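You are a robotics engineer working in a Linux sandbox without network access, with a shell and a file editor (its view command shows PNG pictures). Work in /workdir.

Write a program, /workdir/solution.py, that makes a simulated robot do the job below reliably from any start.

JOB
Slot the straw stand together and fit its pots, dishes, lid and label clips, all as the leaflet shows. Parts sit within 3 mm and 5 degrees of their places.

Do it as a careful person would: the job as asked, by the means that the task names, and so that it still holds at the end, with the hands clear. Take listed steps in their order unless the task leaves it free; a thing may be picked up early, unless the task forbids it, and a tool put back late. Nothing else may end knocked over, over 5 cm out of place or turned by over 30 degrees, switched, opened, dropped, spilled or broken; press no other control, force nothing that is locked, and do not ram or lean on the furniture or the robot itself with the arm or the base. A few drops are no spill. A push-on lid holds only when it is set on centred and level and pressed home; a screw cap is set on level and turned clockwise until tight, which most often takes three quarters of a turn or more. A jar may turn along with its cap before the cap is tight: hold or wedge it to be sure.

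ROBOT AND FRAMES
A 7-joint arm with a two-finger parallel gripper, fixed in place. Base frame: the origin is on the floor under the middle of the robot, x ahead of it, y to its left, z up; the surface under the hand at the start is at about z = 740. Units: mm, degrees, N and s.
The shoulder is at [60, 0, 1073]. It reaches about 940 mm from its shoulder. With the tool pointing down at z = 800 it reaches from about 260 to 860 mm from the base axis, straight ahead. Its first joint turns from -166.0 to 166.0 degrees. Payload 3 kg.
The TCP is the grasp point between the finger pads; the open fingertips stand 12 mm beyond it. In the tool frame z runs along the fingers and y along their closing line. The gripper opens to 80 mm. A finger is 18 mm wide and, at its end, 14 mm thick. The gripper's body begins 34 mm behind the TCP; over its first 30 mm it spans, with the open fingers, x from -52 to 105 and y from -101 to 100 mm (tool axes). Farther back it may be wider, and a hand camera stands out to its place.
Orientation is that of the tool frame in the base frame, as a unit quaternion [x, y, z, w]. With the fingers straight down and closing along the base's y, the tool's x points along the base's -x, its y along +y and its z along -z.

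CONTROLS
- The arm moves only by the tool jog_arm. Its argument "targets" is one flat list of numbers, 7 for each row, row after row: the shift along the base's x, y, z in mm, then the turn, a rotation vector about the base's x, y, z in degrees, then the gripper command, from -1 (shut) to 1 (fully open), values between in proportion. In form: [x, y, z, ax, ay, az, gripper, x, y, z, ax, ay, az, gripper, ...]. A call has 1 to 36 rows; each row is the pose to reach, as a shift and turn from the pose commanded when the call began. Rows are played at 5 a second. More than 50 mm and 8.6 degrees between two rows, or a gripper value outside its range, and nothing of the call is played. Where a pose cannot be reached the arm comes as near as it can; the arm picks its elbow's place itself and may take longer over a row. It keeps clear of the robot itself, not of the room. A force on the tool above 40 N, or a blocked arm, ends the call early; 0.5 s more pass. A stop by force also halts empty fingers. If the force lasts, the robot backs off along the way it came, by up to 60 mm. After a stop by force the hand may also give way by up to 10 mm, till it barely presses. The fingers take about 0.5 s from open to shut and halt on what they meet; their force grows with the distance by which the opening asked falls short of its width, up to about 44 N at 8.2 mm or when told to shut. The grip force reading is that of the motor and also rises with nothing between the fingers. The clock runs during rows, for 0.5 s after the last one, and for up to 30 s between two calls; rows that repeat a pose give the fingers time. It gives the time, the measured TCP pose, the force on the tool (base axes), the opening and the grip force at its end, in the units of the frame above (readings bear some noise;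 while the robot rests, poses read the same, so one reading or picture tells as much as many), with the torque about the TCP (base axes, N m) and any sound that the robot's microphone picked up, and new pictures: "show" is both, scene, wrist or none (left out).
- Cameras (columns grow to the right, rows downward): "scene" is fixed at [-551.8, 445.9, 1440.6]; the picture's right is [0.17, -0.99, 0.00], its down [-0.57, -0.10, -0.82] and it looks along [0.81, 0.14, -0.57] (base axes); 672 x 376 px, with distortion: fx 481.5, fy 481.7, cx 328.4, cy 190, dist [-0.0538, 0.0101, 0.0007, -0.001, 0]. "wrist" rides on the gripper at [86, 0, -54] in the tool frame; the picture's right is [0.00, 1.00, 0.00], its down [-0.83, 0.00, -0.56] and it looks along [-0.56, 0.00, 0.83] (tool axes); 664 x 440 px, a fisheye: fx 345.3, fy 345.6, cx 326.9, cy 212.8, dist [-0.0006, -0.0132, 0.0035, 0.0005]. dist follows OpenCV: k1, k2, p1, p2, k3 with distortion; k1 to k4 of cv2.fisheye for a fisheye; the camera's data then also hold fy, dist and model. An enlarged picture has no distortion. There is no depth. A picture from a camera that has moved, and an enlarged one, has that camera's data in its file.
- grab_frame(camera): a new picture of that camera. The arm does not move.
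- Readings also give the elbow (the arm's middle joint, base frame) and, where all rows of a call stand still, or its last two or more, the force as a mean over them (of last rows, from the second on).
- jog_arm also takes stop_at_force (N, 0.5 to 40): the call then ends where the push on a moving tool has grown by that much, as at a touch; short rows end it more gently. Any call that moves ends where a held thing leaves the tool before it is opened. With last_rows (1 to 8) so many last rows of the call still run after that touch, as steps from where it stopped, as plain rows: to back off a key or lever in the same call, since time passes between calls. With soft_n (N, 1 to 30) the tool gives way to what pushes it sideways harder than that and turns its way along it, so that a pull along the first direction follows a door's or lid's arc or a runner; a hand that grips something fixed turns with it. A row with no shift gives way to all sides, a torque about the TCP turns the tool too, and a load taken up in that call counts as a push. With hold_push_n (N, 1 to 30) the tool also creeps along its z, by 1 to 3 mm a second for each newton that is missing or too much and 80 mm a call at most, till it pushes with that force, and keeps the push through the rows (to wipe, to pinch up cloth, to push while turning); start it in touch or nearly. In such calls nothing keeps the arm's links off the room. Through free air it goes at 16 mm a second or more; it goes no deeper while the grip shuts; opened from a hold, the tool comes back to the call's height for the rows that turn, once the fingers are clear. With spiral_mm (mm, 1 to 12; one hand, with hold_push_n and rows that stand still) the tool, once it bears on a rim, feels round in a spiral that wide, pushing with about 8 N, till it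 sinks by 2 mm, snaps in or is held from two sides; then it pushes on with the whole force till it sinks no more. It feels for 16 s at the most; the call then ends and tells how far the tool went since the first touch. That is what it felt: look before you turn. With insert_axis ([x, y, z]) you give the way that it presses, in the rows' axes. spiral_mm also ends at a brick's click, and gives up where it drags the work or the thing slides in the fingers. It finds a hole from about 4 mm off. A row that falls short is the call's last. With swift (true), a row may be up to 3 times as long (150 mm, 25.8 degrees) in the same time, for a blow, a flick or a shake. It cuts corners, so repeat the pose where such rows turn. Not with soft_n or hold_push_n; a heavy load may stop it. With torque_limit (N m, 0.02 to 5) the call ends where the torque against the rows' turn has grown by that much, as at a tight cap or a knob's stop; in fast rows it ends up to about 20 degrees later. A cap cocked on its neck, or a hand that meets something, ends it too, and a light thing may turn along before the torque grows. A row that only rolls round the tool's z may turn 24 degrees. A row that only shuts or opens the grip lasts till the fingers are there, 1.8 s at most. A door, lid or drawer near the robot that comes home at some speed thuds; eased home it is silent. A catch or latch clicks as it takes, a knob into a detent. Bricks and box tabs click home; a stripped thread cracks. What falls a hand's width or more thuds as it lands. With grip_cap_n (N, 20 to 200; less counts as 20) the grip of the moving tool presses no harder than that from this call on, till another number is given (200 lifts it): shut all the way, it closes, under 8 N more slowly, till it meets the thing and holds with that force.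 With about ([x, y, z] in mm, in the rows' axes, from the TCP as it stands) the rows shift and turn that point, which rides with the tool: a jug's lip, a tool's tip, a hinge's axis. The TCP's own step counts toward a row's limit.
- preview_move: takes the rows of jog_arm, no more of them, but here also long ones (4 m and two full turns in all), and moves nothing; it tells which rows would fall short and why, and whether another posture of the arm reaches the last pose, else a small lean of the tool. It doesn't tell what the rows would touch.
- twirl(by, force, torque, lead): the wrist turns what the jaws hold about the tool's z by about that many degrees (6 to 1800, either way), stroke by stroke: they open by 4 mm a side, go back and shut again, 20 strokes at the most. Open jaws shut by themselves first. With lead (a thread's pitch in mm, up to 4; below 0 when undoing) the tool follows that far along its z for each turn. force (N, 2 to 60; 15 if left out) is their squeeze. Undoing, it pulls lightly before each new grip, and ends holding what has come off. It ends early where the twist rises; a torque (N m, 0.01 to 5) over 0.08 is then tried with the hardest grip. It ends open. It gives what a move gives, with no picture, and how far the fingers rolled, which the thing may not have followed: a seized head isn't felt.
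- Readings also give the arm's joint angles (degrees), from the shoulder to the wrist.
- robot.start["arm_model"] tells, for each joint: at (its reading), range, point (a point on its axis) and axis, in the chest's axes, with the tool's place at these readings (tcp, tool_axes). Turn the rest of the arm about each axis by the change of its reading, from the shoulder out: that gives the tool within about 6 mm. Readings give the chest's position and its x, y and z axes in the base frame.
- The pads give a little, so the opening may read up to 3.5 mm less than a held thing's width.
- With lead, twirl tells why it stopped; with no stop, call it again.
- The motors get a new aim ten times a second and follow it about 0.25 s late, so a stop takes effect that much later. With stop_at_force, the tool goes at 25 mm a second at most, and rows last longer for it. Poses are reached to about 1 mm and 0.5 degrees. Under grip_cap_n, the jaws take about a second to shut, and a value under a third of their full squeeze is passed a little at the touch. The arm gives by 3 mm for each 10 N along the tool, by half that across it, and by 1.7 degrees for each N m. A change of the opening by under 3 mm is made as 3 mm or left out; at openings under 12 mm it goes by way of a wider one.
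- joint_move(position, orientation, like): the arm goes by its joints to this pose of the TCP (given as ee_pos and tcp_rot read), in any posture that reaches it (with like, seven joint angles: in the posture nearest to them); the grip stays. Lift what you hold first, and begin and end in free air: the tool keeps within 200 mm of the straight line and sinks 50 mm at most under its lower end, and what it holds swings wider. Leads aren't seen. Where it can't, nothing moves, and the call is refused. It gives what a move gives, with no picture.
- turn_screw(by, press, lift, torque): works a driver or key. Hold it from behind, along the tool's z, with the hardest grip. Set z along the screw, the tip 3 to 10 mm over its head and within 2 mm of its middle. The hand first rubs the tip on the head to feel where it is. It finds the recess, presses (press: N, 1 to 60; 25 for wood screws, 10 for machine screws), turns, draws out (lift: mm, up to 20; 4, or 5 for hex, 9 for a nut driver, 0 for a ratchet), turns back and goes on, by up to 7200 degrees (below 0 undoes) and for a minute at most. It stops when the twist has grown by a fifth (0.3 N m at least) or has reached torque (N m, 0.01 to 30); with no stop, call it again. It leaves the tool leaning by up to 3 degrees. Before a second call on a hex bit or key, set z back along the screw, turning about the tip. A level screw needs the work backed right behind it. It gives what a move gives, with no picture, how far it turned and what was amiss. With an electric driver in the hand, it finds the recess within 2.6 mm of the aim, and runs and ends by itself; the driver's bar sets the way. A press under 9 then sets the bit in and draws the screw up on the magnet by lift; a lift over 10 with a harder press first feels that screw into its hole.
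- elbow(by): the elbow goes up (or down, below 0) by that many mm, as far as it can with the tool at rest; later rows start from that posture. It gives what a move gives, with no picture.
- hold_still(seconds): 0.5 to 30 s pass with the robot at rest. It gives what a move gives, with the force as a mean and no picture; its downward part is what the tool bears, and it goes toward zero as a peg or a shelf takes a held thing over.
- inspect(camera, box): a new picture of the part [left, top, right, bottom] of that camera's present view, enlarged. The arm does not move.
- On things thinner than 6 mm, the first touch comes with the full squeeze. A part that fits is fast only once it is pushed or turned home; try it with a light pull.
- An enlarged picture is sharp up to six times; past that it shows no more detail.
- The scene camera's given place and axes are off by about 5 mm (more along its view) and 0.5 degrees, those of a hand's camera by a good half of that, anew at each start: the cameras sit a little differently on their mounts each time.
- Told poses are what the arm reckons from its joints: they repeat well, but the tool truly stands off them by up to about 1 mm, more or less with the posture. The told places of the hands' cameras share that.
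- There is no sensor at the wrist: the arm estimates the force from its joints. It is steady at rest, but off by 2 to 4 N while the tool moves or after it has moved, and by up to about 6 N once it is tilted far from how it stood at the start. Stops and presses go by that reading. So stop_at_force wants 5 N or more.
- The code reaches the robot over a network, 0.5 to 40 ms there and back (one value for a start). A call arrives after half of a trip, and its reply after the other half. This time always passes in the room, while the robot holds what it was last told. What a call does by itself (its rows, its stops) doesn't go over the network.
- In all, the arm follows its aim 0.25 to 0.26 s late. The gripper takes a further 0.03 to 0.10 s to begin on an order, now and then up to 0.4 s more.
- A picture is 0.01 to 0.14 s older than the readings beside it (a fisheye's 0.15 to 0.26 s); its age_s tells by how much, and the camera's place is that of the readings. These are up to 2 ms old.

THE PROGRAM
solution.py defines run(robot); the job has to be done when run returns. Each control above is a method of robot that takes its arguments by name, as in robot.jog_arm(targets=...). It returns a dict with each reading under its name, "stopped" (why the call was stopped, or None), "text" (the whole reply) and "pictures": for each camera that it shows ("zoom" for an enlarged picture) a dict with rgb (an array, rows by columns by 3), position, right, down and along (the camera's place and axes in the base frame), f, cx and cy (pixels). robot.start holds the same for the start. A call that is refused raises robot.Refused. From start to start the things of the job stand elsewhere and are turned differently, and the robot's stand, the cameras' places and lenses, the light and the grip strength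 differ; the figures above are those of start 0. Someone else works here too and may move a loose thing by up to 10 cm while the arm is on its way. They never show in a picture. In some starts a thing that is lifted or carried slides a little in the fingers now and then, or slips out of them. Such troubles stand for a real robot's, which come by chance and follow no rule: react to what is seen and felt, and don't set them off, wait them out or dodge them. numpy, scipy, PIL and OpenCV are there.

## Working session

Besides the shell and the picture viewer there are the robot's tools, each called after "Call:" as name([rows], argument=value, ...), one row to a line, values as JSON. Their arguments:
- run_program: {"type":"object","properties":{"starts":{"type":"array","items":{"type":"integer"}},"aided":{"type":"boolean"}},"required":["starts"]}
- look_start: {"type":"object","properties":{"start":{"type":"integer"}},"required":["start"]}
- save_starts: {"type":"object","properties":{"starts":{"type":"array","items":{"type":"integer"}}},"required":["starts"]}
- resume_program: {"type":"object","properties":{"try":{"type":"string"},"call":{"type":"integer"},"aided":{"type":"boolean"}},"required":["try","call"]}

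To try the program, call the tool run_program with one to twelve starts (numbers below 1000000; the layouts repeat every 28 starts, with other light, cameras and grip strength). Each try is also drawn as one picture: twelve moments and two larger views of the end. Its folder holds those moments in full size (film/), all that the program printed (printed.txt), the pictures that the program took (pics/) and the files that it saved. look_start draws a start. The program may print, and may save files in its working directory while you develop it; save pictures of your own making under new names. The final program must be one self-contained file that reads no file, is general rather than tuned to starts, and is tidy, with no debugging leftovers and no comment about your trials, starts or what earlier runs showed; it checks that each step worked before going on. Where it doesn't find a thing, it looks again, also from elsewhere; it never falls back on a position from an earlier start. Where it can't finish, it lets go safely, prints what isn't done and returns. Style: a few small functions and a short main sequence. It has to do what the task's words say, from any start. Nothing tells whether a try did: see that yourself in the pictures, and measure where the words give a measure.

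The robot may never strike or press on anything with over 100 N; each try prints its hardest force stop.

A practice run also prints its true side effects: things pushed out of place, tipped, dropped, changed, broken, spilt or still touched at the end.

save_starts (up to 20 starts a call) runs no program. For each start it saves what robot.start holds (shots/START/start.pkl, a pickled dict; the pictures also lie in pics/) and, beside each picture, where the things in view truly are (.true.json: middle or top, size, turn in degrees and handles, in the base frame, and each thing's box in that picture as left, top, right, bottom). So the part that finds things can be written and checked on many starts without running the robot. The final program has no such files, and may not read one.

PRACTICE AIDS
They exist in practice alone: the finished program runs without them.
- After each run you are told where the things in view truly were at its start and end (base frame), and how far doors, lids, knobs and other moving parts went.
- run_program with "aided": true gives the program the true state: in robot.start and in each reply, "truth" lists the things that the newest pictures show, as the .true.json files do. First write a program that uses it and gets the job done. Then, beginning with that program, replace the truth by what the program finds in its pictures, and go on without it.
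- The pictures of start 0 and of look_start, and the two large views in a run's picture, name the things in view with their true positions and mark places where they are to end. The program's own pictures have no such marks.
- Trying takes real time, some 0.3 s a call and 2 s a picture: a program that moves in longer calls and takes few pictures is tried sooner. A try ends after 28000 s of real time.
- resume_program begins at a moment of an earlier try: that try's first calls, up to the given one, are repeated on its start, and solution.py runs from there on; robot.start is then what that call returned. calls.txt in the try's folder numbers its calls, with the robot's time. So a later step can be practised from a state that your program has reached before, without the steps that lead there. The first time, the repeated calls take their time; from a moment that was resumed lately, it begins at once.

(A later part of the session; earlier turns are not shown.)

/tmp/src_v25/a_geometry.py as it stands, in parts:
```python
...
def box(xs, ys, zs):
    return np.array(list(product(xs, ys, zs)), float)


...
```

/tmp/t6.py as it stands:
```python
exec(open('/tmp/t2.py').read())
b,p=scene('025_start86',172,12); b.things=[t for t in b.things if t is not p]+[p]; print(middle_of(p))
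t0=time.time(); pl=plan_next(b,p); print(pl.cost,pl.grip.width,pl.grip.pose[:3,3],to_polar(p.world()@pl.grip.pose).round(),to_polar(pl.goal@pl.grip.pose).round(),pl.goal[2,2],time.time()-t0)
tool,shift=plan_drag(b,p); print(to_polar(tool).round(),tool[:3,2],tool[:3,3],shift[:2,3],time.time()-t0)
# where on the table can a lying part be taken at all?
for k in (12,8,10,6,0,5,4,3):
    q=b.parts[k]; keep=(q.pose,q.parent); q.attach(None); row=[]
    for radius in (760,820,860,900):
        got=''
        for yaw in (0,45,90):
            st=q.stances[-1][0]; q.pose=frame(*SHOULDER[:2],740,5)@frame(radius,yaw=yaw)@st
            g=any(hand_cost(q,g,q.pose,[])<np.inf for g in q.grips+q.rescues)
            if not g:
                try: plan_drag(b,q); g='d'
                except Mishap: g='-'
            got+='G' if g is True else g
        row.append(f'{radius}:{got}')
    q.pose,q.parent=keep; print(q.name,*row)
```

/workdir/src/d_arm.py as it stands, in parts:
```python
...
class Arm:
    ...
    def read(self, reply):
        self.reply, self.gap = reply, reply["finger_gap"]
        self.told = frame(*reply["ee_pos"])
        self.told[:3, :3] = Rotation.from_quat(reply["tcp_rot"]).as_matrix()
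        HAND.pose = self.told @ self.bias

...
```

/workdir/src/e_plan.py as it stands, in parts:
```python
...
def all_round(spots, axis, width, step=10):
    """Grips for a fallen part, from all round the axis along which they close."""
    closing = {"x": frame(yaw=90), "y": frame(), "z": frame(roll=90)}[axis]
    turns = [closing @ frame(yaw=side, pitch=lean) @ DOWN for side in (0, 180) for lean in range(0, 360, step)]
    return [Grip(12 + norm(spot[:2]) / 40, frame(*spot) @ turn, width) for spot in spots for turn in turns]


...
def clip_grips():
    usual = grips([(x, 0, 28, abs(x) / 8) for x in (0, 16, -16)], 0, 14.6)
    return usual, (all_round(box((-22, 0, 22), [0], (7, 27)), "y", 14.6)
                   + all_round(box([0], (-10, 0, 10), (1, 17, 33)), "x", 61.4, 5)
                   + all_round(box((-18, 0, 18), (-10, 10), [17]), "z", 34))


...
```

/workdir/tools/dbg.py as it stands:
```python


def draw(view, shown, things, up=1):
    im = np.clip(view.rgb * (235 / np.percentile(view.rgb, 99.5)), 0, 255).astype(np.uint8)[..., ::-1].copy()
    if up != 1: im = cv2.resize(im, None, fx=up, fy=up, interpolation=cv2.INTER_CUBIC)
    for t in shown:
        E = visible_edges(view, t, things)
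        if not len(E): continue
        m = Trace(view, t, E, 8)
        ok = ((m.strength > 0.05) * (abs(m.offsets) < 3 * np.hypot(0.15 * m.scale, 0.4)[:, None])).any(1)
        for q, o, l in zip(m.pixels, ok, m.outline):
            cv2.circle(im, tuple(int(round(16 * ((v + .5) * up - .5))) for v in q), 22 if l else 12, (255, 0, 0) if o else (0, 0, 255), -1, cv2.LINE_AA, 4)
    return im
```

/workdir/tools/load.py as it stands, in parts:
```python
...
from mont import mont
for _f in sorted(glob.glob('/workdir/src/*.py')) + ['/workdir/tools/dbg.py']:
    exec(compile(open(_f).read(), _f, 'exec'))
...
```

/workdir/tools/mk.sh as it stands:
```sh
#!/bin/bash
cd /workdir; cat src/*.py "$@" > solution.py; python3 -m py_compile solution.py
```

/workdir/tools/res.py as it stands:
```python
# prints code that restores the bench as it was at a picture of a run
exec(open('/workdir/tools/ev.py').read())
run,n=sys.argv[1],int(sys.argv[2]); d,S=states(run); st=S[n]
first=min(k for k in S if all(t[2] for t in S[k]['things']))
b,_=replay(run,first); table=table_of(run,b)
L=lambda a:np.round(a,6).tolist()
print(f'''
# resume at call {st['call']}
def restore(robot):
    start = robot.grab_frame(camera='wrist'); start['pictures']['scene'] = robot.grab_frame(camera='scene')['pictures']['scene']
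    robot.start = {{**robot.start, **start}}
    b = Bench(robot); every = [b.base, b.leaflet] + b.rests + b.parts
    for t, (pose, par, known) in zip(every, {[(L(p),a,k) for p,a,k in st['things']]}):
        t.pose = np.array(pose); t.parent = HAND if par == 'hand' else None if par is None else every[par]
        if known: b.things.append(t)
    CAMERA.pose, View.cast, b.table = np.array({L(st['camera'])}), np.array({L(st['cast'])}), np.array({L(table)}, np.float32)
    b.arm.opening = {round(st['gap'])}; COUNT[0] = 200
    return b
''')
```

```bash
cd /workdir; python3 - <<'E'
def sub(p,a,b):
    p='/workdir/src/'+p; s=open(p).read(); assert a in s,(p,a); open(p,'w').write(s.replace(a,b))
sub('e_plan.py','''all_round(box([0], (-10, 0, 10), (1, 17, 33)), "x", 61.4, 5)''','''all_round(box([0], (-13, -10, 0, 10, 13), (1, 17, 33)), "x", 61.4, 5)''')
sub('e_plan.py','''all_round(box((-18, 0, 18), (-10, 10), [17]), "z", 34))''','''all_round(box((-18, 0, 18), (-13, -10, 10, 13), [17]), "z", 34))''')
E
OMP_NUM_THREADS=1 python3 /tmp/t6.py x; grep -n " 97 located" runs/025_start86/printed.txt; python3 tools/res.py 025_start86 98 | head -2; tools/lg.sh '025_start8[4578]' '025_start89' '025_start9*' | grep -v "^ refresh" | cut -c1-125 | grep -v "in hand\|measured\|== .* fit \|checked\|VERDICT\|is built" | head -90
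```

```text
[160.34 820.53 746.71]
12.713426367952982 34 [-18. -13.  17.] [809.  83. 760.  -3.  -3. -10.] [580.  92. 760. -92.   0. -10.] 2.220446049250313e-16 1.5951664447784424
[822.  83. 765. -60.  22. -13.] [ 0.05  0.42 -0.91] [159.73 815.49 765.16] [ -40. -240.] 3.505133628845215
yellow clip 760:GGG 820:GGG 860:GGG 900:G-G
dish 760:GGG 820:GGG 860:GGG 900:GdG
lid 760:GGG 820:dGG 860:dGG 900:ddd
green pot 760:GGG 820:dGG 860:dGG 900:ddG
panel 760:GGG 820:GGG 860:GGd 900:GG-
low board 760:GGG 820:GGd 860:GGd 900:GG-
medium board 760:GGG 820:GGd 860:GGd 900:GG-
tall board 760:dd- 820:Gd- 860:G-d 900:---
249:   97 located yellow clip 0.99 [160.05 820.53 748.81  91.1 ] t=772

# resume at call 417
----- 025_start84
----- 025_start85
 lowered [-0.24 0.08 25.61 -0.1 -0.21 -0.08] F [1.7, 1.7, -1.7] gap 7.6
 TRUTH yellow pot off [ 22. -58. 0.] at [363.0, 833.0, 790.0] yaw -102.0 tilt 0 believed 0 pic 49
yellow pot: it is not where it was
 57 located yellow pot 0.97 [363.27 833.59 790.21 0.16] t=450
 == yellow pot stopover 1.0 8.5 52 [18. 0. 90.] 0 [869. 70. 830. 188. 0. 30.] [596. 62. 830. -32. 0. 30.]
 lowered [ 0.73 0.29 1.67 0.2 0.06 -0.02] F [-1.6, -1.4, 2.5] gap 14.4 13:
 pressed [ 0.83 0.79 1.57 0.2 0.06 -0.02] F [-0.8, -2.3, 3.6] gap 14.4 6:
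----- 025_start87
 lowered [ 0.93 0.59 1.57 0.18 -0.2 0.4 ] F [0.8, -0.9, 1.4] gap 16.8 18:
----- 025_start88
 pressed [ 1.12 1.08 -2.64 0.02 -0.25 -0.13] F [-1.4, -0.8, 2.1] gap 16.5 8:
----- 025_start89
 EVENT call 94 t=196 8: the held thing left the tool ['heard: thud'] [286.2, 558.5, 963.5] gap 0.0
panel: 8: the held thing left the tool
 TRUTH panel off [ 27. 101. -185.] at [247.0, 652.0, 763.0] yaw 47.0 tilt 97 believed 1 pic 25
 TRUTH panel off [ -24. -260. -35.] at [247.0, 652.0, 763.0] yaw 47.0 tilt 97 believed 0 pic 29
 32 located panel 0.99 [246.97 652.67 763.44 97.15] t=243
 == panel stopover 0.0 13.8 46 [-65. -9. 23.] 0 [627. 78. 788. 121. 8. 33.] [735. 41. 872. -41. -0. -45.]
 TRUTH panel held off [ 8. -1. -0.] at [619.0, 460.0, 824.0] yaw 180.0 tilt 90 believed 90 pic 35
 == panel stopover 1.0 15.6 8 [-34. 0. 42.] 0 [729. 40. 841. 50. -0. -45.] [730. 44. 782. 76. 0. 45.]
 winding F [0.3, -1.7, -0.2] gap 80.1
 unwound F [-0.9, -0.1, 0.1] gap 80.1
 TRUTH medium board held off [ 3. 0. -6.] at [416.0, 450.0, 931.0] yaw -47.0 tilt 6 believed 1 pic 51
 lowered [-0.58 0.15 25.94 0. -0.33 0.24] F [-0.3, -1.0, -0.6] gap 7.3
----- 025_start90
 pressed [ 1.3 1.47 -3.06 0.36 -0.22 0.13] F [-2.4, -0.2, 4.6] gap 16.7 8:
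----- 025_start91
 == dish stopover 1.0 20.7 3 [-36. -4. 50.] 0 [874. 30. 789. 25. 0. -40.] [573. 81. 790. 159. -0. -40.]
 EVENT call 155 t=292 4: the held thing left the tool [] [808.9, 96.5, 836.3] gap 0.0
medium board: 4: the held thing left the tool
 TRUTH medium board off [ 4. 0. -25.] at [787.0, 125.0, 781.0] yaw -52.0 tilt 0 believed 0 pic 39
 46 located medium board 0.99 [786.67 124.49 780.6 0.04] t=349
yellow pot: the fingers missed it
 TRUTH yellow pot off [-7. 51. 0.] at [415.0, 687.0, 790.0] yaw -140.0 tilt 0 believed 0 pic 64
 71 located yellow pot 0.93 [415.2 686.64 790.01 0.09] t=548
----- 025_start92
 EVENT call 98 t=214 14: the held thing left the tool ['heard: thud'] [484.0, 451.1, 965.7] gap 0.0
panel: 14: the held thing left the tool
 TRUTH panel off [-167. 40. -54.] at [442.0, 528.0, 744.0] yaw 92.0 tilt 90 believed 0 pic 25
 32 located panel 0.89 [442.71 527.36 743.95 90.01] t=263
 == panel stopover 0.0 16.0 46 [-63. -10. 23.] 0 [585. 55. 754. 148. 0. -0.] [591. 8. 754. 112. -0. 0.]
 == panel stopover 0.0 15.9 76 [-15. -13. 38.] 0 [626. 4. 757. 116. -0. 45.] [636. 2. 822. 118. -0. -45.]
 TRUTH panel off [-60. -0. -33.] at [643.0, 76.0, 744.0] yaw 13.0 tilt 90 believed 90 pic 37
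panel: it is not where it was
 TRUTH panel off [ 211. -281. -54.] at [643.0, 76.0, 744.0] yaw 13.0 tilt 90 believed 0 pic 42
 45 located panel 0.37 [ 918.13 -146.42 756.67 121.31] t=362
panel: the panel is not to be seen
 60 located panel 0.93 [643.41 74.92 744.06 89.77] t=448
 == panel stopover 0.0 21.5 76 [-15. -14. 38.] 0 [572. 8. 758. 112. -0. 45.] [637. 2. 822. 118. -0. -45.]
 lowered [ 1.82 -1.04 2.71 -0.17 -0.32 -0.27] F [0.0, -1.1, 2.6] gap 7.4 17:
 pressed [ 1.92 -0.64 2.61 -0.06 0.19 -0.27] F [-1.6, -0.8, 2.3] gap 7.4 15:
 TRUTH panel held off [1. 1. 3.] at [542.0, 344.0, 822.0] yaw -115.0 tilt 0 believed 4 pic 68
 TRUTH low board held off [ 0. 0. -3.] at [527.0, 443.0, 918.0] yaw -115.0 tilt 3 believed 0 pic 83
----- 025_start94
 TRUTH panel held off [ 1. 2. -27.] at [689.0, 291.0, 921.0] yaw 134.0 tilt 3 believed 4 pic 20
 TRUTH panel held off [ -0. -0. -25.] at [689.0, 293.0, 803.0] yaw 134.0 tilt 5 believed 5 pic 21
 lowered [ 1.02 -1.65 40.51 0.51 0.42 0.12] F [2.2, -2.8, 0.6] gap 7.9 19:
 pressed [ 3.32 -3.04 34.72 -0.07 0.54 0.38] F [-2.8, 1.5, -1.6] gap 7.9 17:
 TRUTH tall board held off [ 1. -0. 4.] at [586.0, 315.0, 918.0] yaw 134.0 tilt 4 believed 0 pic 34
 lowered [-0.2 0.38 42.46 -0.1 -0.24 -0.05] F [-0.6, -1.6, -1.5] gap 7.9 18:
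 pressed [ 0.4 0.18 -2.24 -0.01 -0.03 -0.05] F [-1.4, -1.9, 1.5] gap 7.9 10:
 == dish stopover 1.0 7.8 40 [ 0. 0. 45.] 0 [818. 35. 785. 167. -0. 10.] [582. 74. 785. 166. 0. 10.]
 == lid stopover 1.0 7.4 17 [ 0. 0. 28.] 0 [794. 42. 768. 173. 0. 5.] [582. 74. 768. -74. 0. 5.]
 EVENT call 315 t=623 19: the held thing left the tool ['heard: thud'] [220.6, 560.4, 921.7] gap 5.6
lid: 19: the held thing left the tool
 TRUTH lid off [ -13. -17. -154.] at [243.0, 557.0, 754.0] yaw 99.0 tilt 0 believed 0 pic 73
 80 located lid 0.91 [242.62 556.54 754.76 0.07] t=665
 lowered [ 0.29 0.46 2.11 -0.13 0.16 0.14] F [0.7, -0.1, 1.3] gap 16.7 18:
 EVENT call 400 t=764 7: the held thing left the tool ['heard: thud'] [325.6, 686.6, 953.2] gap 3.4
yellow clip: 7: the held thing left the tool
 TRUTH yellow clip off [ 10. 20. -185.] at [312.0, 704.0, 757.0] yaw -109.0 tilt 0 believed 0 pic 94
 101 located yellow clip 1.00 [311.17 702.94 757.55 0.06] t=823
```

```bash
cd /workdir && ls && ls src tools && wc -l src/*.py && cat tools/mkfinal.sh tools/mkdev.sh
```

```text
__pycache__
pics
runs
shots
solution.py
src
start0
tools
src:
a_geometry.py
b_vision.py
c_search.py
d_arm.py
e_plan.py
f_bench.py
g_work.py

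tools:
dbg.py
dev.py
devlib.py
drop.py
e1.py
e2.py
e3.py
e4.py
e5.py
e5.sh
e6.py
e7.py
e8.py
e9.py
ev.py
fk.py
h1.py
h2.py
h3.py
h4.py
h5.py
h6.py
h7.py
hunts.py
judge.py
layouts.py
lg.sh
load.py
mk.sh
mkdev.sh
mkfinal.sh
mont.py
rect.py
res.py
rp.py
t1.py
t10.py
t11.py
t2.py
t3.py
t4.py
t5.py
t6.py
t7.py
t8.py
t9.py
tb.py
tb2.py
tr.py
v1.py
v2.py
x1.py
x2.py
x3.py
x4.py
x5.py
x6.py
x7.py
  220 src/a_geometry.py
  250 src/b_vision.py
  150 src/c_search.py
  165 src/d_arm.py
  191 src/e_plan.py
  274 src/f_bench.py
  372 src/g_work.py
 1622 total
#!/bin/bash
cd /workdir; cat src/*.py | grep -v '#DBG$' | python3 -c "import sys; sys.stdout.write(sys.stdin.read().rstrip() + '\n')" > ${1:-solution.py}; python3 -m py_compile ${1:-solution.py}
#!/bin/bash
cd /workdir; tools/mk.sh tools/dbg.py tools/judge.py tools/dev.py "$@"
```

```bash
cd /workdir && cat src/a_geometry.py src/b_vision.py
```

```text
"""Builds the straw stand as its leaflet shows.

The wrist camera finds each thing by fitting a model of its edges. A planner picks a grip that
has room both where the part stands and at its seat. The part is measured in the hand, lowered
in by feel and checked; one that has slipped or been moved is looked for and taken up again.

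Units are mm and degrees; poses are 4x4 matrices."""
from collections import namedtuple
from contextlib import contextmanager, suppress
from functools import lru_cache
from itertools import product

import cv2
import numpy as np
from numpy.linalg import inv, norm
from scipy.spatial import ConvexHull, KDTree
from scipy.spatial.transform import Rotation

TABLE_Z = 740.0
RANDOM = np.random.default_rng(1)


class Mishap(Exception):
    """A step did not go as it should."""


class Lost(Mishap):
    """A thing is not where it was thought to be."""

    def __init__(self, thing, message):
        super().__init__(message)
        self.thing = thing


class Stuck(Mishap):
    """A part lies so that no grip takes it."""


# ---------------------------------------------------------------- poses and shapes

def frame(x=0.0, y=0.0, z=0.0, yaw=0.0, pitch=0.0, roll=0.0):
    pose = np.eye(4)
    pose[:3, :3] = Rotation.from_euler("ZYX", [yaw, pitch, roll], degrees=True).as_matrix()
    pose[:3, 3] = x, y, z
    return pose


def nudge(steps):
    """The pose(s) of a shift and a rotation vector."""
    rows = np.array(steps, float).reshape(-1, 6)
    poses = np.tile(np.eye(4), (len(rows), 1, 1))
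    poses[:, :3, :3] = Rotation.from_rotvec(rows[:, 3:], degrees=True).as_matrix()
    poses[:, :3, 3] = rows[:, :3]
    return poses.reshape(np.shape(steps)[:-1] + (4, 4))


def difference(start, end):
    """The shift and the rotation vector that lead from one pose to another."""
    turn = Rotation.from_matrix(end[:3, :3] @ start[:3, :3].T).as_rotvec(degrees=True)
    return np.r_[end[:3, 3] - start[:3, 3], turn]


def rotate(pose, vectors):
    return vectors @ np.swapaxes(pose[..., :3, :3], -1, -2)


def apply(pose, points):
    return rotate(pose, points) + pose[..., None, :3, 3]


def unit(vectors):
    return vectors / (norm(vectors, axis=-1, keepdims=True) + 1e-12)


def heading(vector):
    return np.degrees(np.arctan2(vector[1], vector[0]))


def box(xs, ys, zs):
    return np.array(list(product(xs, ys, zs)), float)


def slab(outline, half):
    """An outline in x and z, given a thickness in y."""
    return np.array([(x, y, z) for x, z in outline for y in (-half, half)], float)


class Shape:
    """A union of convex solids, with points along its edges; bevel is their radius outside sharp."""

    def __init__(self, solids, bevel=0.0, sharp=(0, 0), spacing=3.0):
        self.solids, self.corners = solids, np.vstack(solids)
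        self.middle = (self.corners.min(0) + self.corners.max(0)) / 2
        self.radius = norm(self.corners - self.middle, axis=1).max()
        hulls = [ConvexHull(solid) for solid in solids]
        faces = [np.unique(hull.equations.round(6), axis=0) for hull in hulls]
        self.planes = np.array([np.resize(f, (max(map(len, faces)), 4)) for f in faces])
        edges = [row for hull in hulls for row in edge_points(hull, spacing)]
        edges += [row for row in edge_points(ConvexHull(self.corners), spacing) if row[2] @ row[3] > 0.85]
        edges = np.array(edges)
        bare = np.all([self.distance(edges[:, 0] + 0.1 * edges[:, k]) > 0.04 for k in (2, 3)], 0)
        self.edges = edges[bare & (self.distance(edges[:, 0]) < 0.1)]
        self.bevel = bevel * (abs(self.edges[:, 0, :2]) >= sharp).any(1, keepdims=True)

    def seen_from(self, eye):
        """The edge points in sight, their directions, and the way out of the outline (0 at a crease)."""
        point, along, first, second = np.swapaxes(self.edges, 0, 1)
        ray, outward = unit(point - eye), unit(first + second)
        facing = np.array([(first * ray).sum(1), (second * ray).sum(1)]) < 0
        bend = (first * second).sum(1, keepdims=True)
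        outline = facing[0] != facing[1]
        keep = (outline | (facing.all(0) & (bend[:, 0] < 0.85))) & (abs((along * ray).sum(1)) < 0.97)
        keep[keep] = ~self.hides(eye, (point + 0.3 * outward)[keep])
        grazing = unit(np.cross(along, ray))
        grazing *= np.sign((grazing * outward).sum(1, keepdims=True)) * outline[:, None]
        rounding = np.where(outline[:, None], grazing, outward) - (first + second) / (1 + bend)
        return np.stack([point + self.bevel * rounding, along, grazing], 1)[keep]

    def distance(self, points):
        """About how far the points are outside the shape."""
        return (self.planes[..., :3] @ points.T + self.planes[..., 3:]).max(1).min(0)

    def hides(self, eye, points):
        """Which points lie behind the shape as seen from the eye."""
        hidden = norm(np.cross(unit(points - eye), self.middle - eye), axis=1) < self.radius
        rays = points[hidden] - eye
        slope = self.planes[..., :3] @ rays.T + 1e-9
        crossing = -(self.planes[..., :3] @ eye + self.planes[..., 3])[..., None] / slope
        enter = np.where(slope < 0, crossing, 0).max(1)
        leave = np.where(slope > 0, crossing, 1).min(1)
        hidden[hidden] = (enter < np.minimum(leave, 1 - 1 / norm(rays, axis=1))).any(0)
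        return hidden


def edge_points(hull, spacing):
    """Yields point, direction and both face normals along the edges of a convex solid."""
    for face, (corners, neighbours) in enumerate(zip(hull.simplices, hull.neighbors)):
        for k, other in enumerate(neighbours):
            first, second = hull.equations[[face, other], :3]
            start, end = hull.points[np.delete(corners, k)]
            if other > face and first @ second < 0.995:
                count = int(norm(end - start) / spacing + 0.3)
                for share in (np.arange(count) + 0.5) / max(count, 1):
                    yield start + share * (end - start), unit(end - start), first, second


@lru_cache(maxsize=None)
def merged(*shapes_and_poses):
    """One shape made of several, each given with its pose as a tuple."""
    return Shape([apply(np.reshape(pose, (4, 4)), solid) for shape, pose in shapes_and_poses for solid in shape.solids])


def base_shape():
    lands = [[(-108, 8), (-108, 18), (-89.7, 18), (-88.3, 16), (-88.3, 8)],
             [(-79.7, 8), (-79.7, 16), (-78.3, 18), (-5.7, 18), (-4.3, 16), (-4.3, 8)]]
    solids = [slab(land, 67.4) * (side, 1, 1) for land in lands for side in (1, -1)]
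    solids += [box((-108, 108), (67.4 * side, 78 * side), (8, 18)) for side in (1, -1)]
    return Shape(solids + [box((-108, 108), (-78, 78), (0, 8))], 1.3, sharp=(100, 72))


def panel_shape():
    teeth = [[(-67, 28), (-67, 44.2), (-65.2, 46), (-60.1, 46), (-58.3, 44.2), (-58.3, 28)],
             [(-49.7, 28), (-49.7, 44.2), (-47.9, 46), (-14.1, 76), (-12.3, 74.2), (-12.3, 28)],
             [(-3.7, 43), (-3.7, 74.2), (-1.9, 76), (47.9, 100), (49.7, 98.2), (49.7, 43)],
             [(58.3, 55), (58.3, 98.2), (60.1, 100), (65.2, 100), (67, 98.2), (67, 55)]]
    steps = [box((x, 67), (-4, 4), zs) for x, zs in ((-67, (0, 28)), (-12.3, (28, 43)), (49.7, (43, 55)))]
    return Shape([slab(tooth, 4) for tooth in teeth] + steps)


def board_shape(height, slot):
    teeth = [slab([(a, slot), (a, 1.8), (a + 1.8, 0), (b - 1.8, 0), (b, 1.8), (b, slot)], 4)
             for a, b in ((-102, -88.3), (-79.7, -4.3), (4.3, 79.7), (88.3, 102))]
    return Shape(teeth + [box((-102, 102), (-4, 4), (slot, height))])


def tub_shape(width, height, radius, bevel):
    """An open, slightly tapered box with round corners and a wall of 3 mm."""
    def ring(inset, z):
        low = 1 - z / height
        half, round_by = np.array([37 - 1.3 * low, width / 2 - 2.1 * low]) - inset, max(radius - 1.8 * low - inset, 1)
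        return np.array([(*(half - round_by) * signs + round_by * np.array([np.cos(angle), np.sin(angle)]), z)
                         for k, signs in enumerate(((1, 1), (-1, 1), (-1, -1), (1, -1)))
                         for angle in np.radians(90 * k + np.arange(0, 91, 30))])
    rings = np.array([ring(inset, z) for inset in (0, 3) for z in (0, height)])
    walls = [rings[:, [k - 1, k]].reshape(-1, 3) for k in range(16)]
    return Shape(walls + [np.vstack([ring(1, 0), ring(1, 3)])], bevel)


def lid_shape():
    circle = [(np.cos(angle), np.sin(angle)) for angle in np.radians(np.arange(0, 360, 22.5))]
    knob = [np.array([(r * c, r * s, z) for z in zs for c, s in circle]) for r, zs in ((7, (12, 20)), (8.6, (20, 29)))]
    return Shape([box((-33, 33), (-13.6, 13.6), (0, 8)), box((-36.8, 36.8), (-18, 18), (8, 12))] + knob, 1.0)


def clip_shape():
    legs = [box((-30.7, 30.7), (4.2 * side, 7.3 * side), (0, 12)) for side in (1, -1)]
    return Shape(legs + [box((-30.7, 30.7), (-7.3, 7.3), (12, 34))])


def rest_shape():
    bars = [box((33.5 * side, 49.5 * side), ys, (8, 22)) for side in (1, -1)
            for ys in ((-73, -56.5), (-47.5, -4.5), (4.5, 47.5), (56.5, 73))]
    return Shape(bars + [box((-65, 65), (-75, 75), (0, 8))], 0.8)


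def leaflet_shape():
    return Shape([slab([(-66, 0), (-64, 0), (66, 265), (68, 265)], 210)], spacing=6.0)


@lru_cache(maxsize=None)
def hand_shape(gap, with_camera=False):
    """The gripper in the tool's frame."""
    finger = [box((-9, 9), (0, 14.5), (-6, 12)),
              np.vstack([box((-9, 9), (7, 15.5), [-6]), box((-10.5, 10.5), (17, 26), [-22])]),
              box((-10.5, 10.5), (11, 26), (-22, -34))]
    body = [box((-21, 21), (-101, 101), (-34, -115)), box((-45, 45), (-45, 45), (-90, -260)),
            box((-52, -29), (-22, 22), (-45, -82))]
    camera = [box((72, 106), (-15, 15), (-48, -85)), box((20, 90), (-6, 6), (-68, -100))]
    fingers = [(solid + (0, gap / 2, 0)) * (1, side, 1) for solid in finger for side in (1, -1)]
    return Shape(fingers + body + camera * with_camera, spacing=4.0)


# ---------------------------------------------------------------- pictures and model fitting

LENS = frame(86.2, 0, -54.1) @ frame(pitch=-34.2) @ frame(yaw=90)  # the wrist camera in the tool's frame
COLOURS = {  # a stretch of (log red/green, log green/blue), counted from the table's, and its width
    "wood": ((0.10, 0.18), (0.23, 0.43), 0.06), "brown": ((0.20, 0.17), (0.45, 0.55), 0.06),
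    "yellow": ((0.18, 0.60), (0.45, 2.60), 0.14), "green": ((-0.25, 0.15), (-1.60, 1.10), 0.16),
    "white": ((0.00, 0.02), (0.04, 0.08), 0.06), "black": ((0.00, -0.06), (0.03, 0.02), 0.08)}


class Thing:
    """A shape with a pose, which is relative to its parent: another thing, or the room."""

    def __init__(self, name, shape=None, colour=None, pose=None, parent=None):
        self.name, self.shape, self.colour, self.pose, self.parent = name, shape, colour, pose, parent

    def world(self, view=None):
        if self is HAND and view:
            return view.hand
        return self.parent.world(view) @ self.pose if self.parent else self.pose

    def attach(self, parent):
        self.pose, self.parent = inv(parent.world()) @ self.world() if parent else self.world(), parent

    def rides_on(self, other):
        return self is other or bool(self.parent and self.parent.rides_on(other))


HAND = Thing("hand", pose=np.eye(4))
CAMERA = Thing("camera", pose=LENS, parent=HAND)


class View:
    """A picture of the wrist camera, with the hand's pose and shape at that moment."""
    cast = np.zeros(2)

    def __init__(self, picture, gap):
        told = np.eye(4)
        told[:3] = np.array([picture[key] for key in ("right", "down", "along", "position")]).T
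        self.hand, self.fingers = told @ inv(LENS), hand_shape(round(gap))
        self.focal = np.array([picture["f"], picture.get("fy", picture["f"])])
        self.centre = np.array([picture["cx"], picture["cy"]])
        self.fisheye = picture["dist"] if picture.get("model") == "fisheye" else None
        self.rgb = cv2.GaussianBlur(picture["rgb"].astype(np.float32), (0, 0), 0.8)

    def project(self, points):
        """Pixels of points given in the camera's frame."""
        if self.fisheye is None:
            return self.centre + self.focal * points[..., :2] / np.maximum(points[..., 2:], 1e-3)
        side = np.hypot(points[..., :1], points[..., 1:2]) + 1e-9
        angle = np.arctan2(side, points[..., 2:])
        bent = angle * np.polyval([*self.fisheye[::-1], 1], angle ** 2)
        return self.centre + self.focal * points[..., :2] * bent / side

    def placing(self, thing):
        """The thing's pose in the camera's frame."""
        return inv(CAMERA.world(self)) @ thing.world(self)

    def inside(self, pixels, margin=3):
        height, width = self.rgb.shape[:2]
        return (pixels >= margin).all(-1) & (pixels < (width - margin, height - margin)).all(-1)

    def clear(self, pixels, margin):
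        """Whether the pixels are in the part of the picture that the hand leaves free."""
        return self.inside(pixels, margin) & (pixels[..., 1] < self.project(np.array([0, 0.4, 1]))[1] - margin)

    def shows(self, placings, shape, margin=20):
        return self.clear(self.project(apply(placings, shape.middle[None]))[..., 0, :], margin)

    def hidden(self, points, things):
        """Which points, given in the camera's frame, lie behind the hand or one of the things."""
        hidden = np.zeros(len(points), bool)
        for shape, thing in [(self.fingers, HAND)] + [(t.shape, t) for t in things]:
            back = inv(self.placing(thing))
            hidden |= shape.hides(back[:3, 3], apply(back, points))
        return hidden


def sample(image, pixels):
    flat = pixels.astype(np.float32).reshape(len(pixels), -1, 2)
    found = cv2.remap(image, flat, None, cv2.INTER_LINEAR)
    return found.reshape(*pixels.shape[:-1], -1)


def chroma(rgb):
    return -np.diff(np.log(rgb + 3))


def likeness(rgb, colour):
    """From 0 to 1, how much the pixels are of this colour."""
    start, end, width = COLOURS[colour]
    offset, stretch = chroma(rgb) - View.cast - start, np.subtract(end, start)
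    offset -= np.clip(offset @ stretch / (stretch @ stretch), 0, 1)[..., None] * stretch
    return 1 / (1 + (norm(offset, axis=-1) / width) ** 4)


def visible_edges(view, thing, things):
    """The thing's edges that the view should show, in the thing's frame."""
    placing = view.placing(thing)
    edges = thing.shape.seen_from(inv(placing)[:3, 3])
    edges = edges[view.inside(view.project(apply(placing, edges[:, 0])), 6)]
    return edges[~view.hidden(apply(placing, edges[:, 0] + edges[:, 2] / 2), [t for t in things if t is not thing])]


class Trace:
    """The picture's edges, up to span pixels to either side of each point of a thing's edges."""

    def __init__(self, view, thing, edges, span):
        self.view, self.thing, self.points = view, thing, edges[:, 0]
        placing = view.placing(thing)
        seen, along, out = apply(placing, edges[:, 0]), rotate(placing, edges[:, 1]), rotate(placing, edges[:, 2])
        self.outline, self.pixels = out.any(1), view.project(seen)
        tangents = unit(view.project(seen + along) - self.pixels)
        across = view.project(seen + np.where(self.outline[:, None], out, unit(np.cross(seen, along)))) - self.pixels
        scale = (across * tangents[:, ::-1] * (1, -1)).sum(1, keepdims=True)
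        self.normals, self.scale = tangents[:, ::-1] * (1, -1) * np.sign(scale), abs(scale[:, 0])
        steps = np.arange(-span - 3, span + 4)
        lines = self.pixels[:, None] + steps[:, None] * self.normals[:, None]
        profile = np.mean([sample(view.rgb, lines + k * tangents[:, None]) for k in (-2, 0, 2)], 0)
        slope = norm(np.gradient(profile, axis=1), axis=2) / (profile.mean(2) + 25)
        left, here, right = slope[:, 2:-4], slope[:, 3:-3], slope[:, 4:-2]
        alike = likeness(profile, thing.colour)
        inner, outer = np.maximum(alike[:, :-6], alike[:, 1:-5]), alike[:, 6:]
        colour = np.where(self.outline[:, None], 0.15 + 0.85 * inner * (1 - 0.4 * outer), 0.15 + 0.35 * inner)
        self.strength = (here >= left) * (here > right) * (here > 0.012) * here / (here + 0.03) * colour
        self.offsets = steps[3:-3] + 0.5 * (left - right) / np.minimum(left - 2 * here + right, -1e-9)

    def shifts(self):
        """How many pixels each point has moved across its edge since the trace was taken."""
        pixels = self.view.project(apply(self.view.placing(self.thing), self.points))
        return ((pixels - self.pixels) * self.normals).sum(1)


def survey_edges(shown, views, things, span, place, size):
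    """Traces the edges of the shown things, and finds how they move with each of the size steps of place."""
    edges = [(view, thing, visible_edges(view, thing, things)) for view in views for thing in shown]
    traces = [Trace(*edge, span) for edge in edges if len(edge[2])]
    if not traces:
        raise Lost(shown[0], f"the {shown[0].name} is out of sight")
    slopes = []
    for step in 0.01 * np.eye(size + 1, size):
        place(step)
        slopes.append(np.concatenate([trace.shifts() for trace in traces]) / 0.01)
    return [np.transpose(slopes[:-1])] + [np.concatenate([getattr(trace, name) for trace in traces])
                                          for name in ("scale", "outline", "strength", "offsets")]


def fit(shown, freedom, views, things, reaches=(2, 1, 0.5, 0.4)):
    """Adjusts poses until the edges of the shown things lie on the nearest ones in the views.

    freedom maps a thing to (pivot, spread): it may shift and turn about the pivot, a frame of
    its own, by about spread. Returns the share of the expected outline that was seen."""
    starts, steps = {thing: thing.pose for thing in freedom}, np.zeros(6 * len(freedom))

    def place(change):
        for (thing, (pivot, spread)), step in zip(freedom.items(), (steps + change).reshape(-1, 6)):
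            thing.pose = starts[thing] @ pivot @ nudge(step * spread) @ inv(pivot)

    for reach in reaches:
        slopes, scale, outline, strength, offsets = survey_edges(shown, views, things, int(6 + 8 * reach), place, len(steps))
        merit = strength * np.exp(-0.5 * (offsets / np.maximum(reach * scale, 1.5)[:, None]) ** 2)
        found, target = merit.max(1) > 0.04, offsets[np.arange(len(merit)), merit.argmax(1)]
        noise, change = np.hypot(0.15 * scale, 0.4), np.zeros_like(steps)
        for _ in range(6):
            miss = (slopes @ change - target) / np.maximum(0.6 * reach * scale, 1.5 * noise)
            weighted = slopes.T * found * (0.4 + 0.6 * outline) / (3 * noise * (1 + miss ** 2)) ** 2
            change = np.linalg.solve(weighted @ slopes + np.eye(len(steps)), weighted @ target - steps)
        place(change)
        steps += change
    return float((found * outline * (abs(slopes @ change - target) < 3 * noise)).sum() / max(outline.sum(), 20))


def support(thing, views, things):
    """By how many points the thing's edges that the views bear out outweigh those that are missing."""
    traces = [Trace(view, thing, edges, 6) for view in views if len(edges := visible_edges(view, thing, things))]
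    total = 0.0
    for trace in traces:
        near = abs(trace.offsets) < 2.5 * np.hypot(0.15 * trace.scale, 0.4)[:, None]
        found = (near * trace.strength).max(1) > 0.04
        total += np.where(found, 1, np.where(trace.outline, -2, -0.5)).sum()
    return total


def leap(shown, thing, pivot, spread, views, things):
    """Tries many poses of a thing within spread; takes one, and says so, if clearly more edges bear it out."""
    start, span = thing.pose, 100

    def place(step):
        thing.pose = start @ pivot @ nudge(step * spread) @ inv(pivot)

    slopes, scale, _, strength, _ = survey_edges(shown, views, things, span, place, 6)
    some = slice(None, None, len(scale) // 500 + 1)
    slopes, scale, strength = slopes[some], scale[some], strength[some]
    along_axes = np.kron(np.linspace(-7, 7, 141)[:, None], np.eye(6))
    trials = np.vstack([along_axes, RANDOM.normal(size=(3000, 6)) * RANDOM.uniform(0.2, 1.3, (3000, 1))])
    for width, count in ((1.2, 40), (0.8, 20), (0.5, 10), (0.35, 5), (0.35, 1)):
        sigma, widened = np.maximum(width * scale, 1.2)[:, None], np.zeros_like(strength)
        for k in range(-12, 13):
            widened = np.maximum(widened, np.roll(strength, k, 1) * np.exp(-0.5 * (k / sigma) ** 2))
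        widened[:, [0, -1]] = 0
        index = np.clip(np.rint(trials @ slopes.T) + span, 0, 2 * span).astype(int)
        merit = widened[np.arange(len(scale)), index].sum(1) - 0.3 * norm(trials, axis=1)
        best = trials[np.argsort(-merit)[:count]]
        scatter = inv((slopes / sigma).T @ (slopes / sigma) * 12 / len(scale) + 10 * np.eye(6))
        trials = np.vstack([best, np.repeat(best, 800 // count, 0) + RANDOM.multivariate_normal(np.zeros(6), scatter, 800)])
    gain = merit.max() - widened[:, span].sum()
    LEAPS.append((round(gain, 1), round(widened[:, span].sum()), (best[0] * spread).round(1)))  #DBG
    better = gain > 1.5 + 0.025 * merit.max()
    place(best[0] * better)
    return better


def slide(thing, views, things):
    """Tries the thing at other places along its length; takes one, and says so, if it is clearly borne out better."""
    start, merits = thing.pose, {}
    for shift in np.arange(-36, 37, 1.5):
        thing.pose = start @ frame(shift)
        merits[shift] = support(thing, views, things) - 4 * bool(shift) - abs(shift) / 10
    best = max(merits, key=merits.get)
    LEAPS.append((round(merits[best] - merits[0], 1), best))  #DBG
    thing.pose = start @ frame(best)
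    return best != 0


def refit(shown, thing, pivot, play, views, things):
    """Fits a thing near its pose, and farther off where the views bear that out better."""
    (spread, roam), best = play, (-np.inf, 0.0, thing.pose)
    for _ in range(3):
        share = fit(shown, {thing: (pivot, spread)}, views, things)
        merit = sum(support(member, views, things) for member in shown)
        if merit <= best[0]:
            break
        best = merit, share, thing.pose
        if not leap(shown, thing, pivot, roam, views, things):
            break
    _, share, thing.pose = best
    return share


def refit_loose(part, pivot, play, view, things):
    """Fits a part anew that may also have slid; a board's long edges don't show that."""
    for _ in range(3):
        share = refit([part], part, pivot, play, [view], things)
        if "board" not in part.name or not slide(part, [view], things):
            break
    return share


LEAPS = []  #DBG
```

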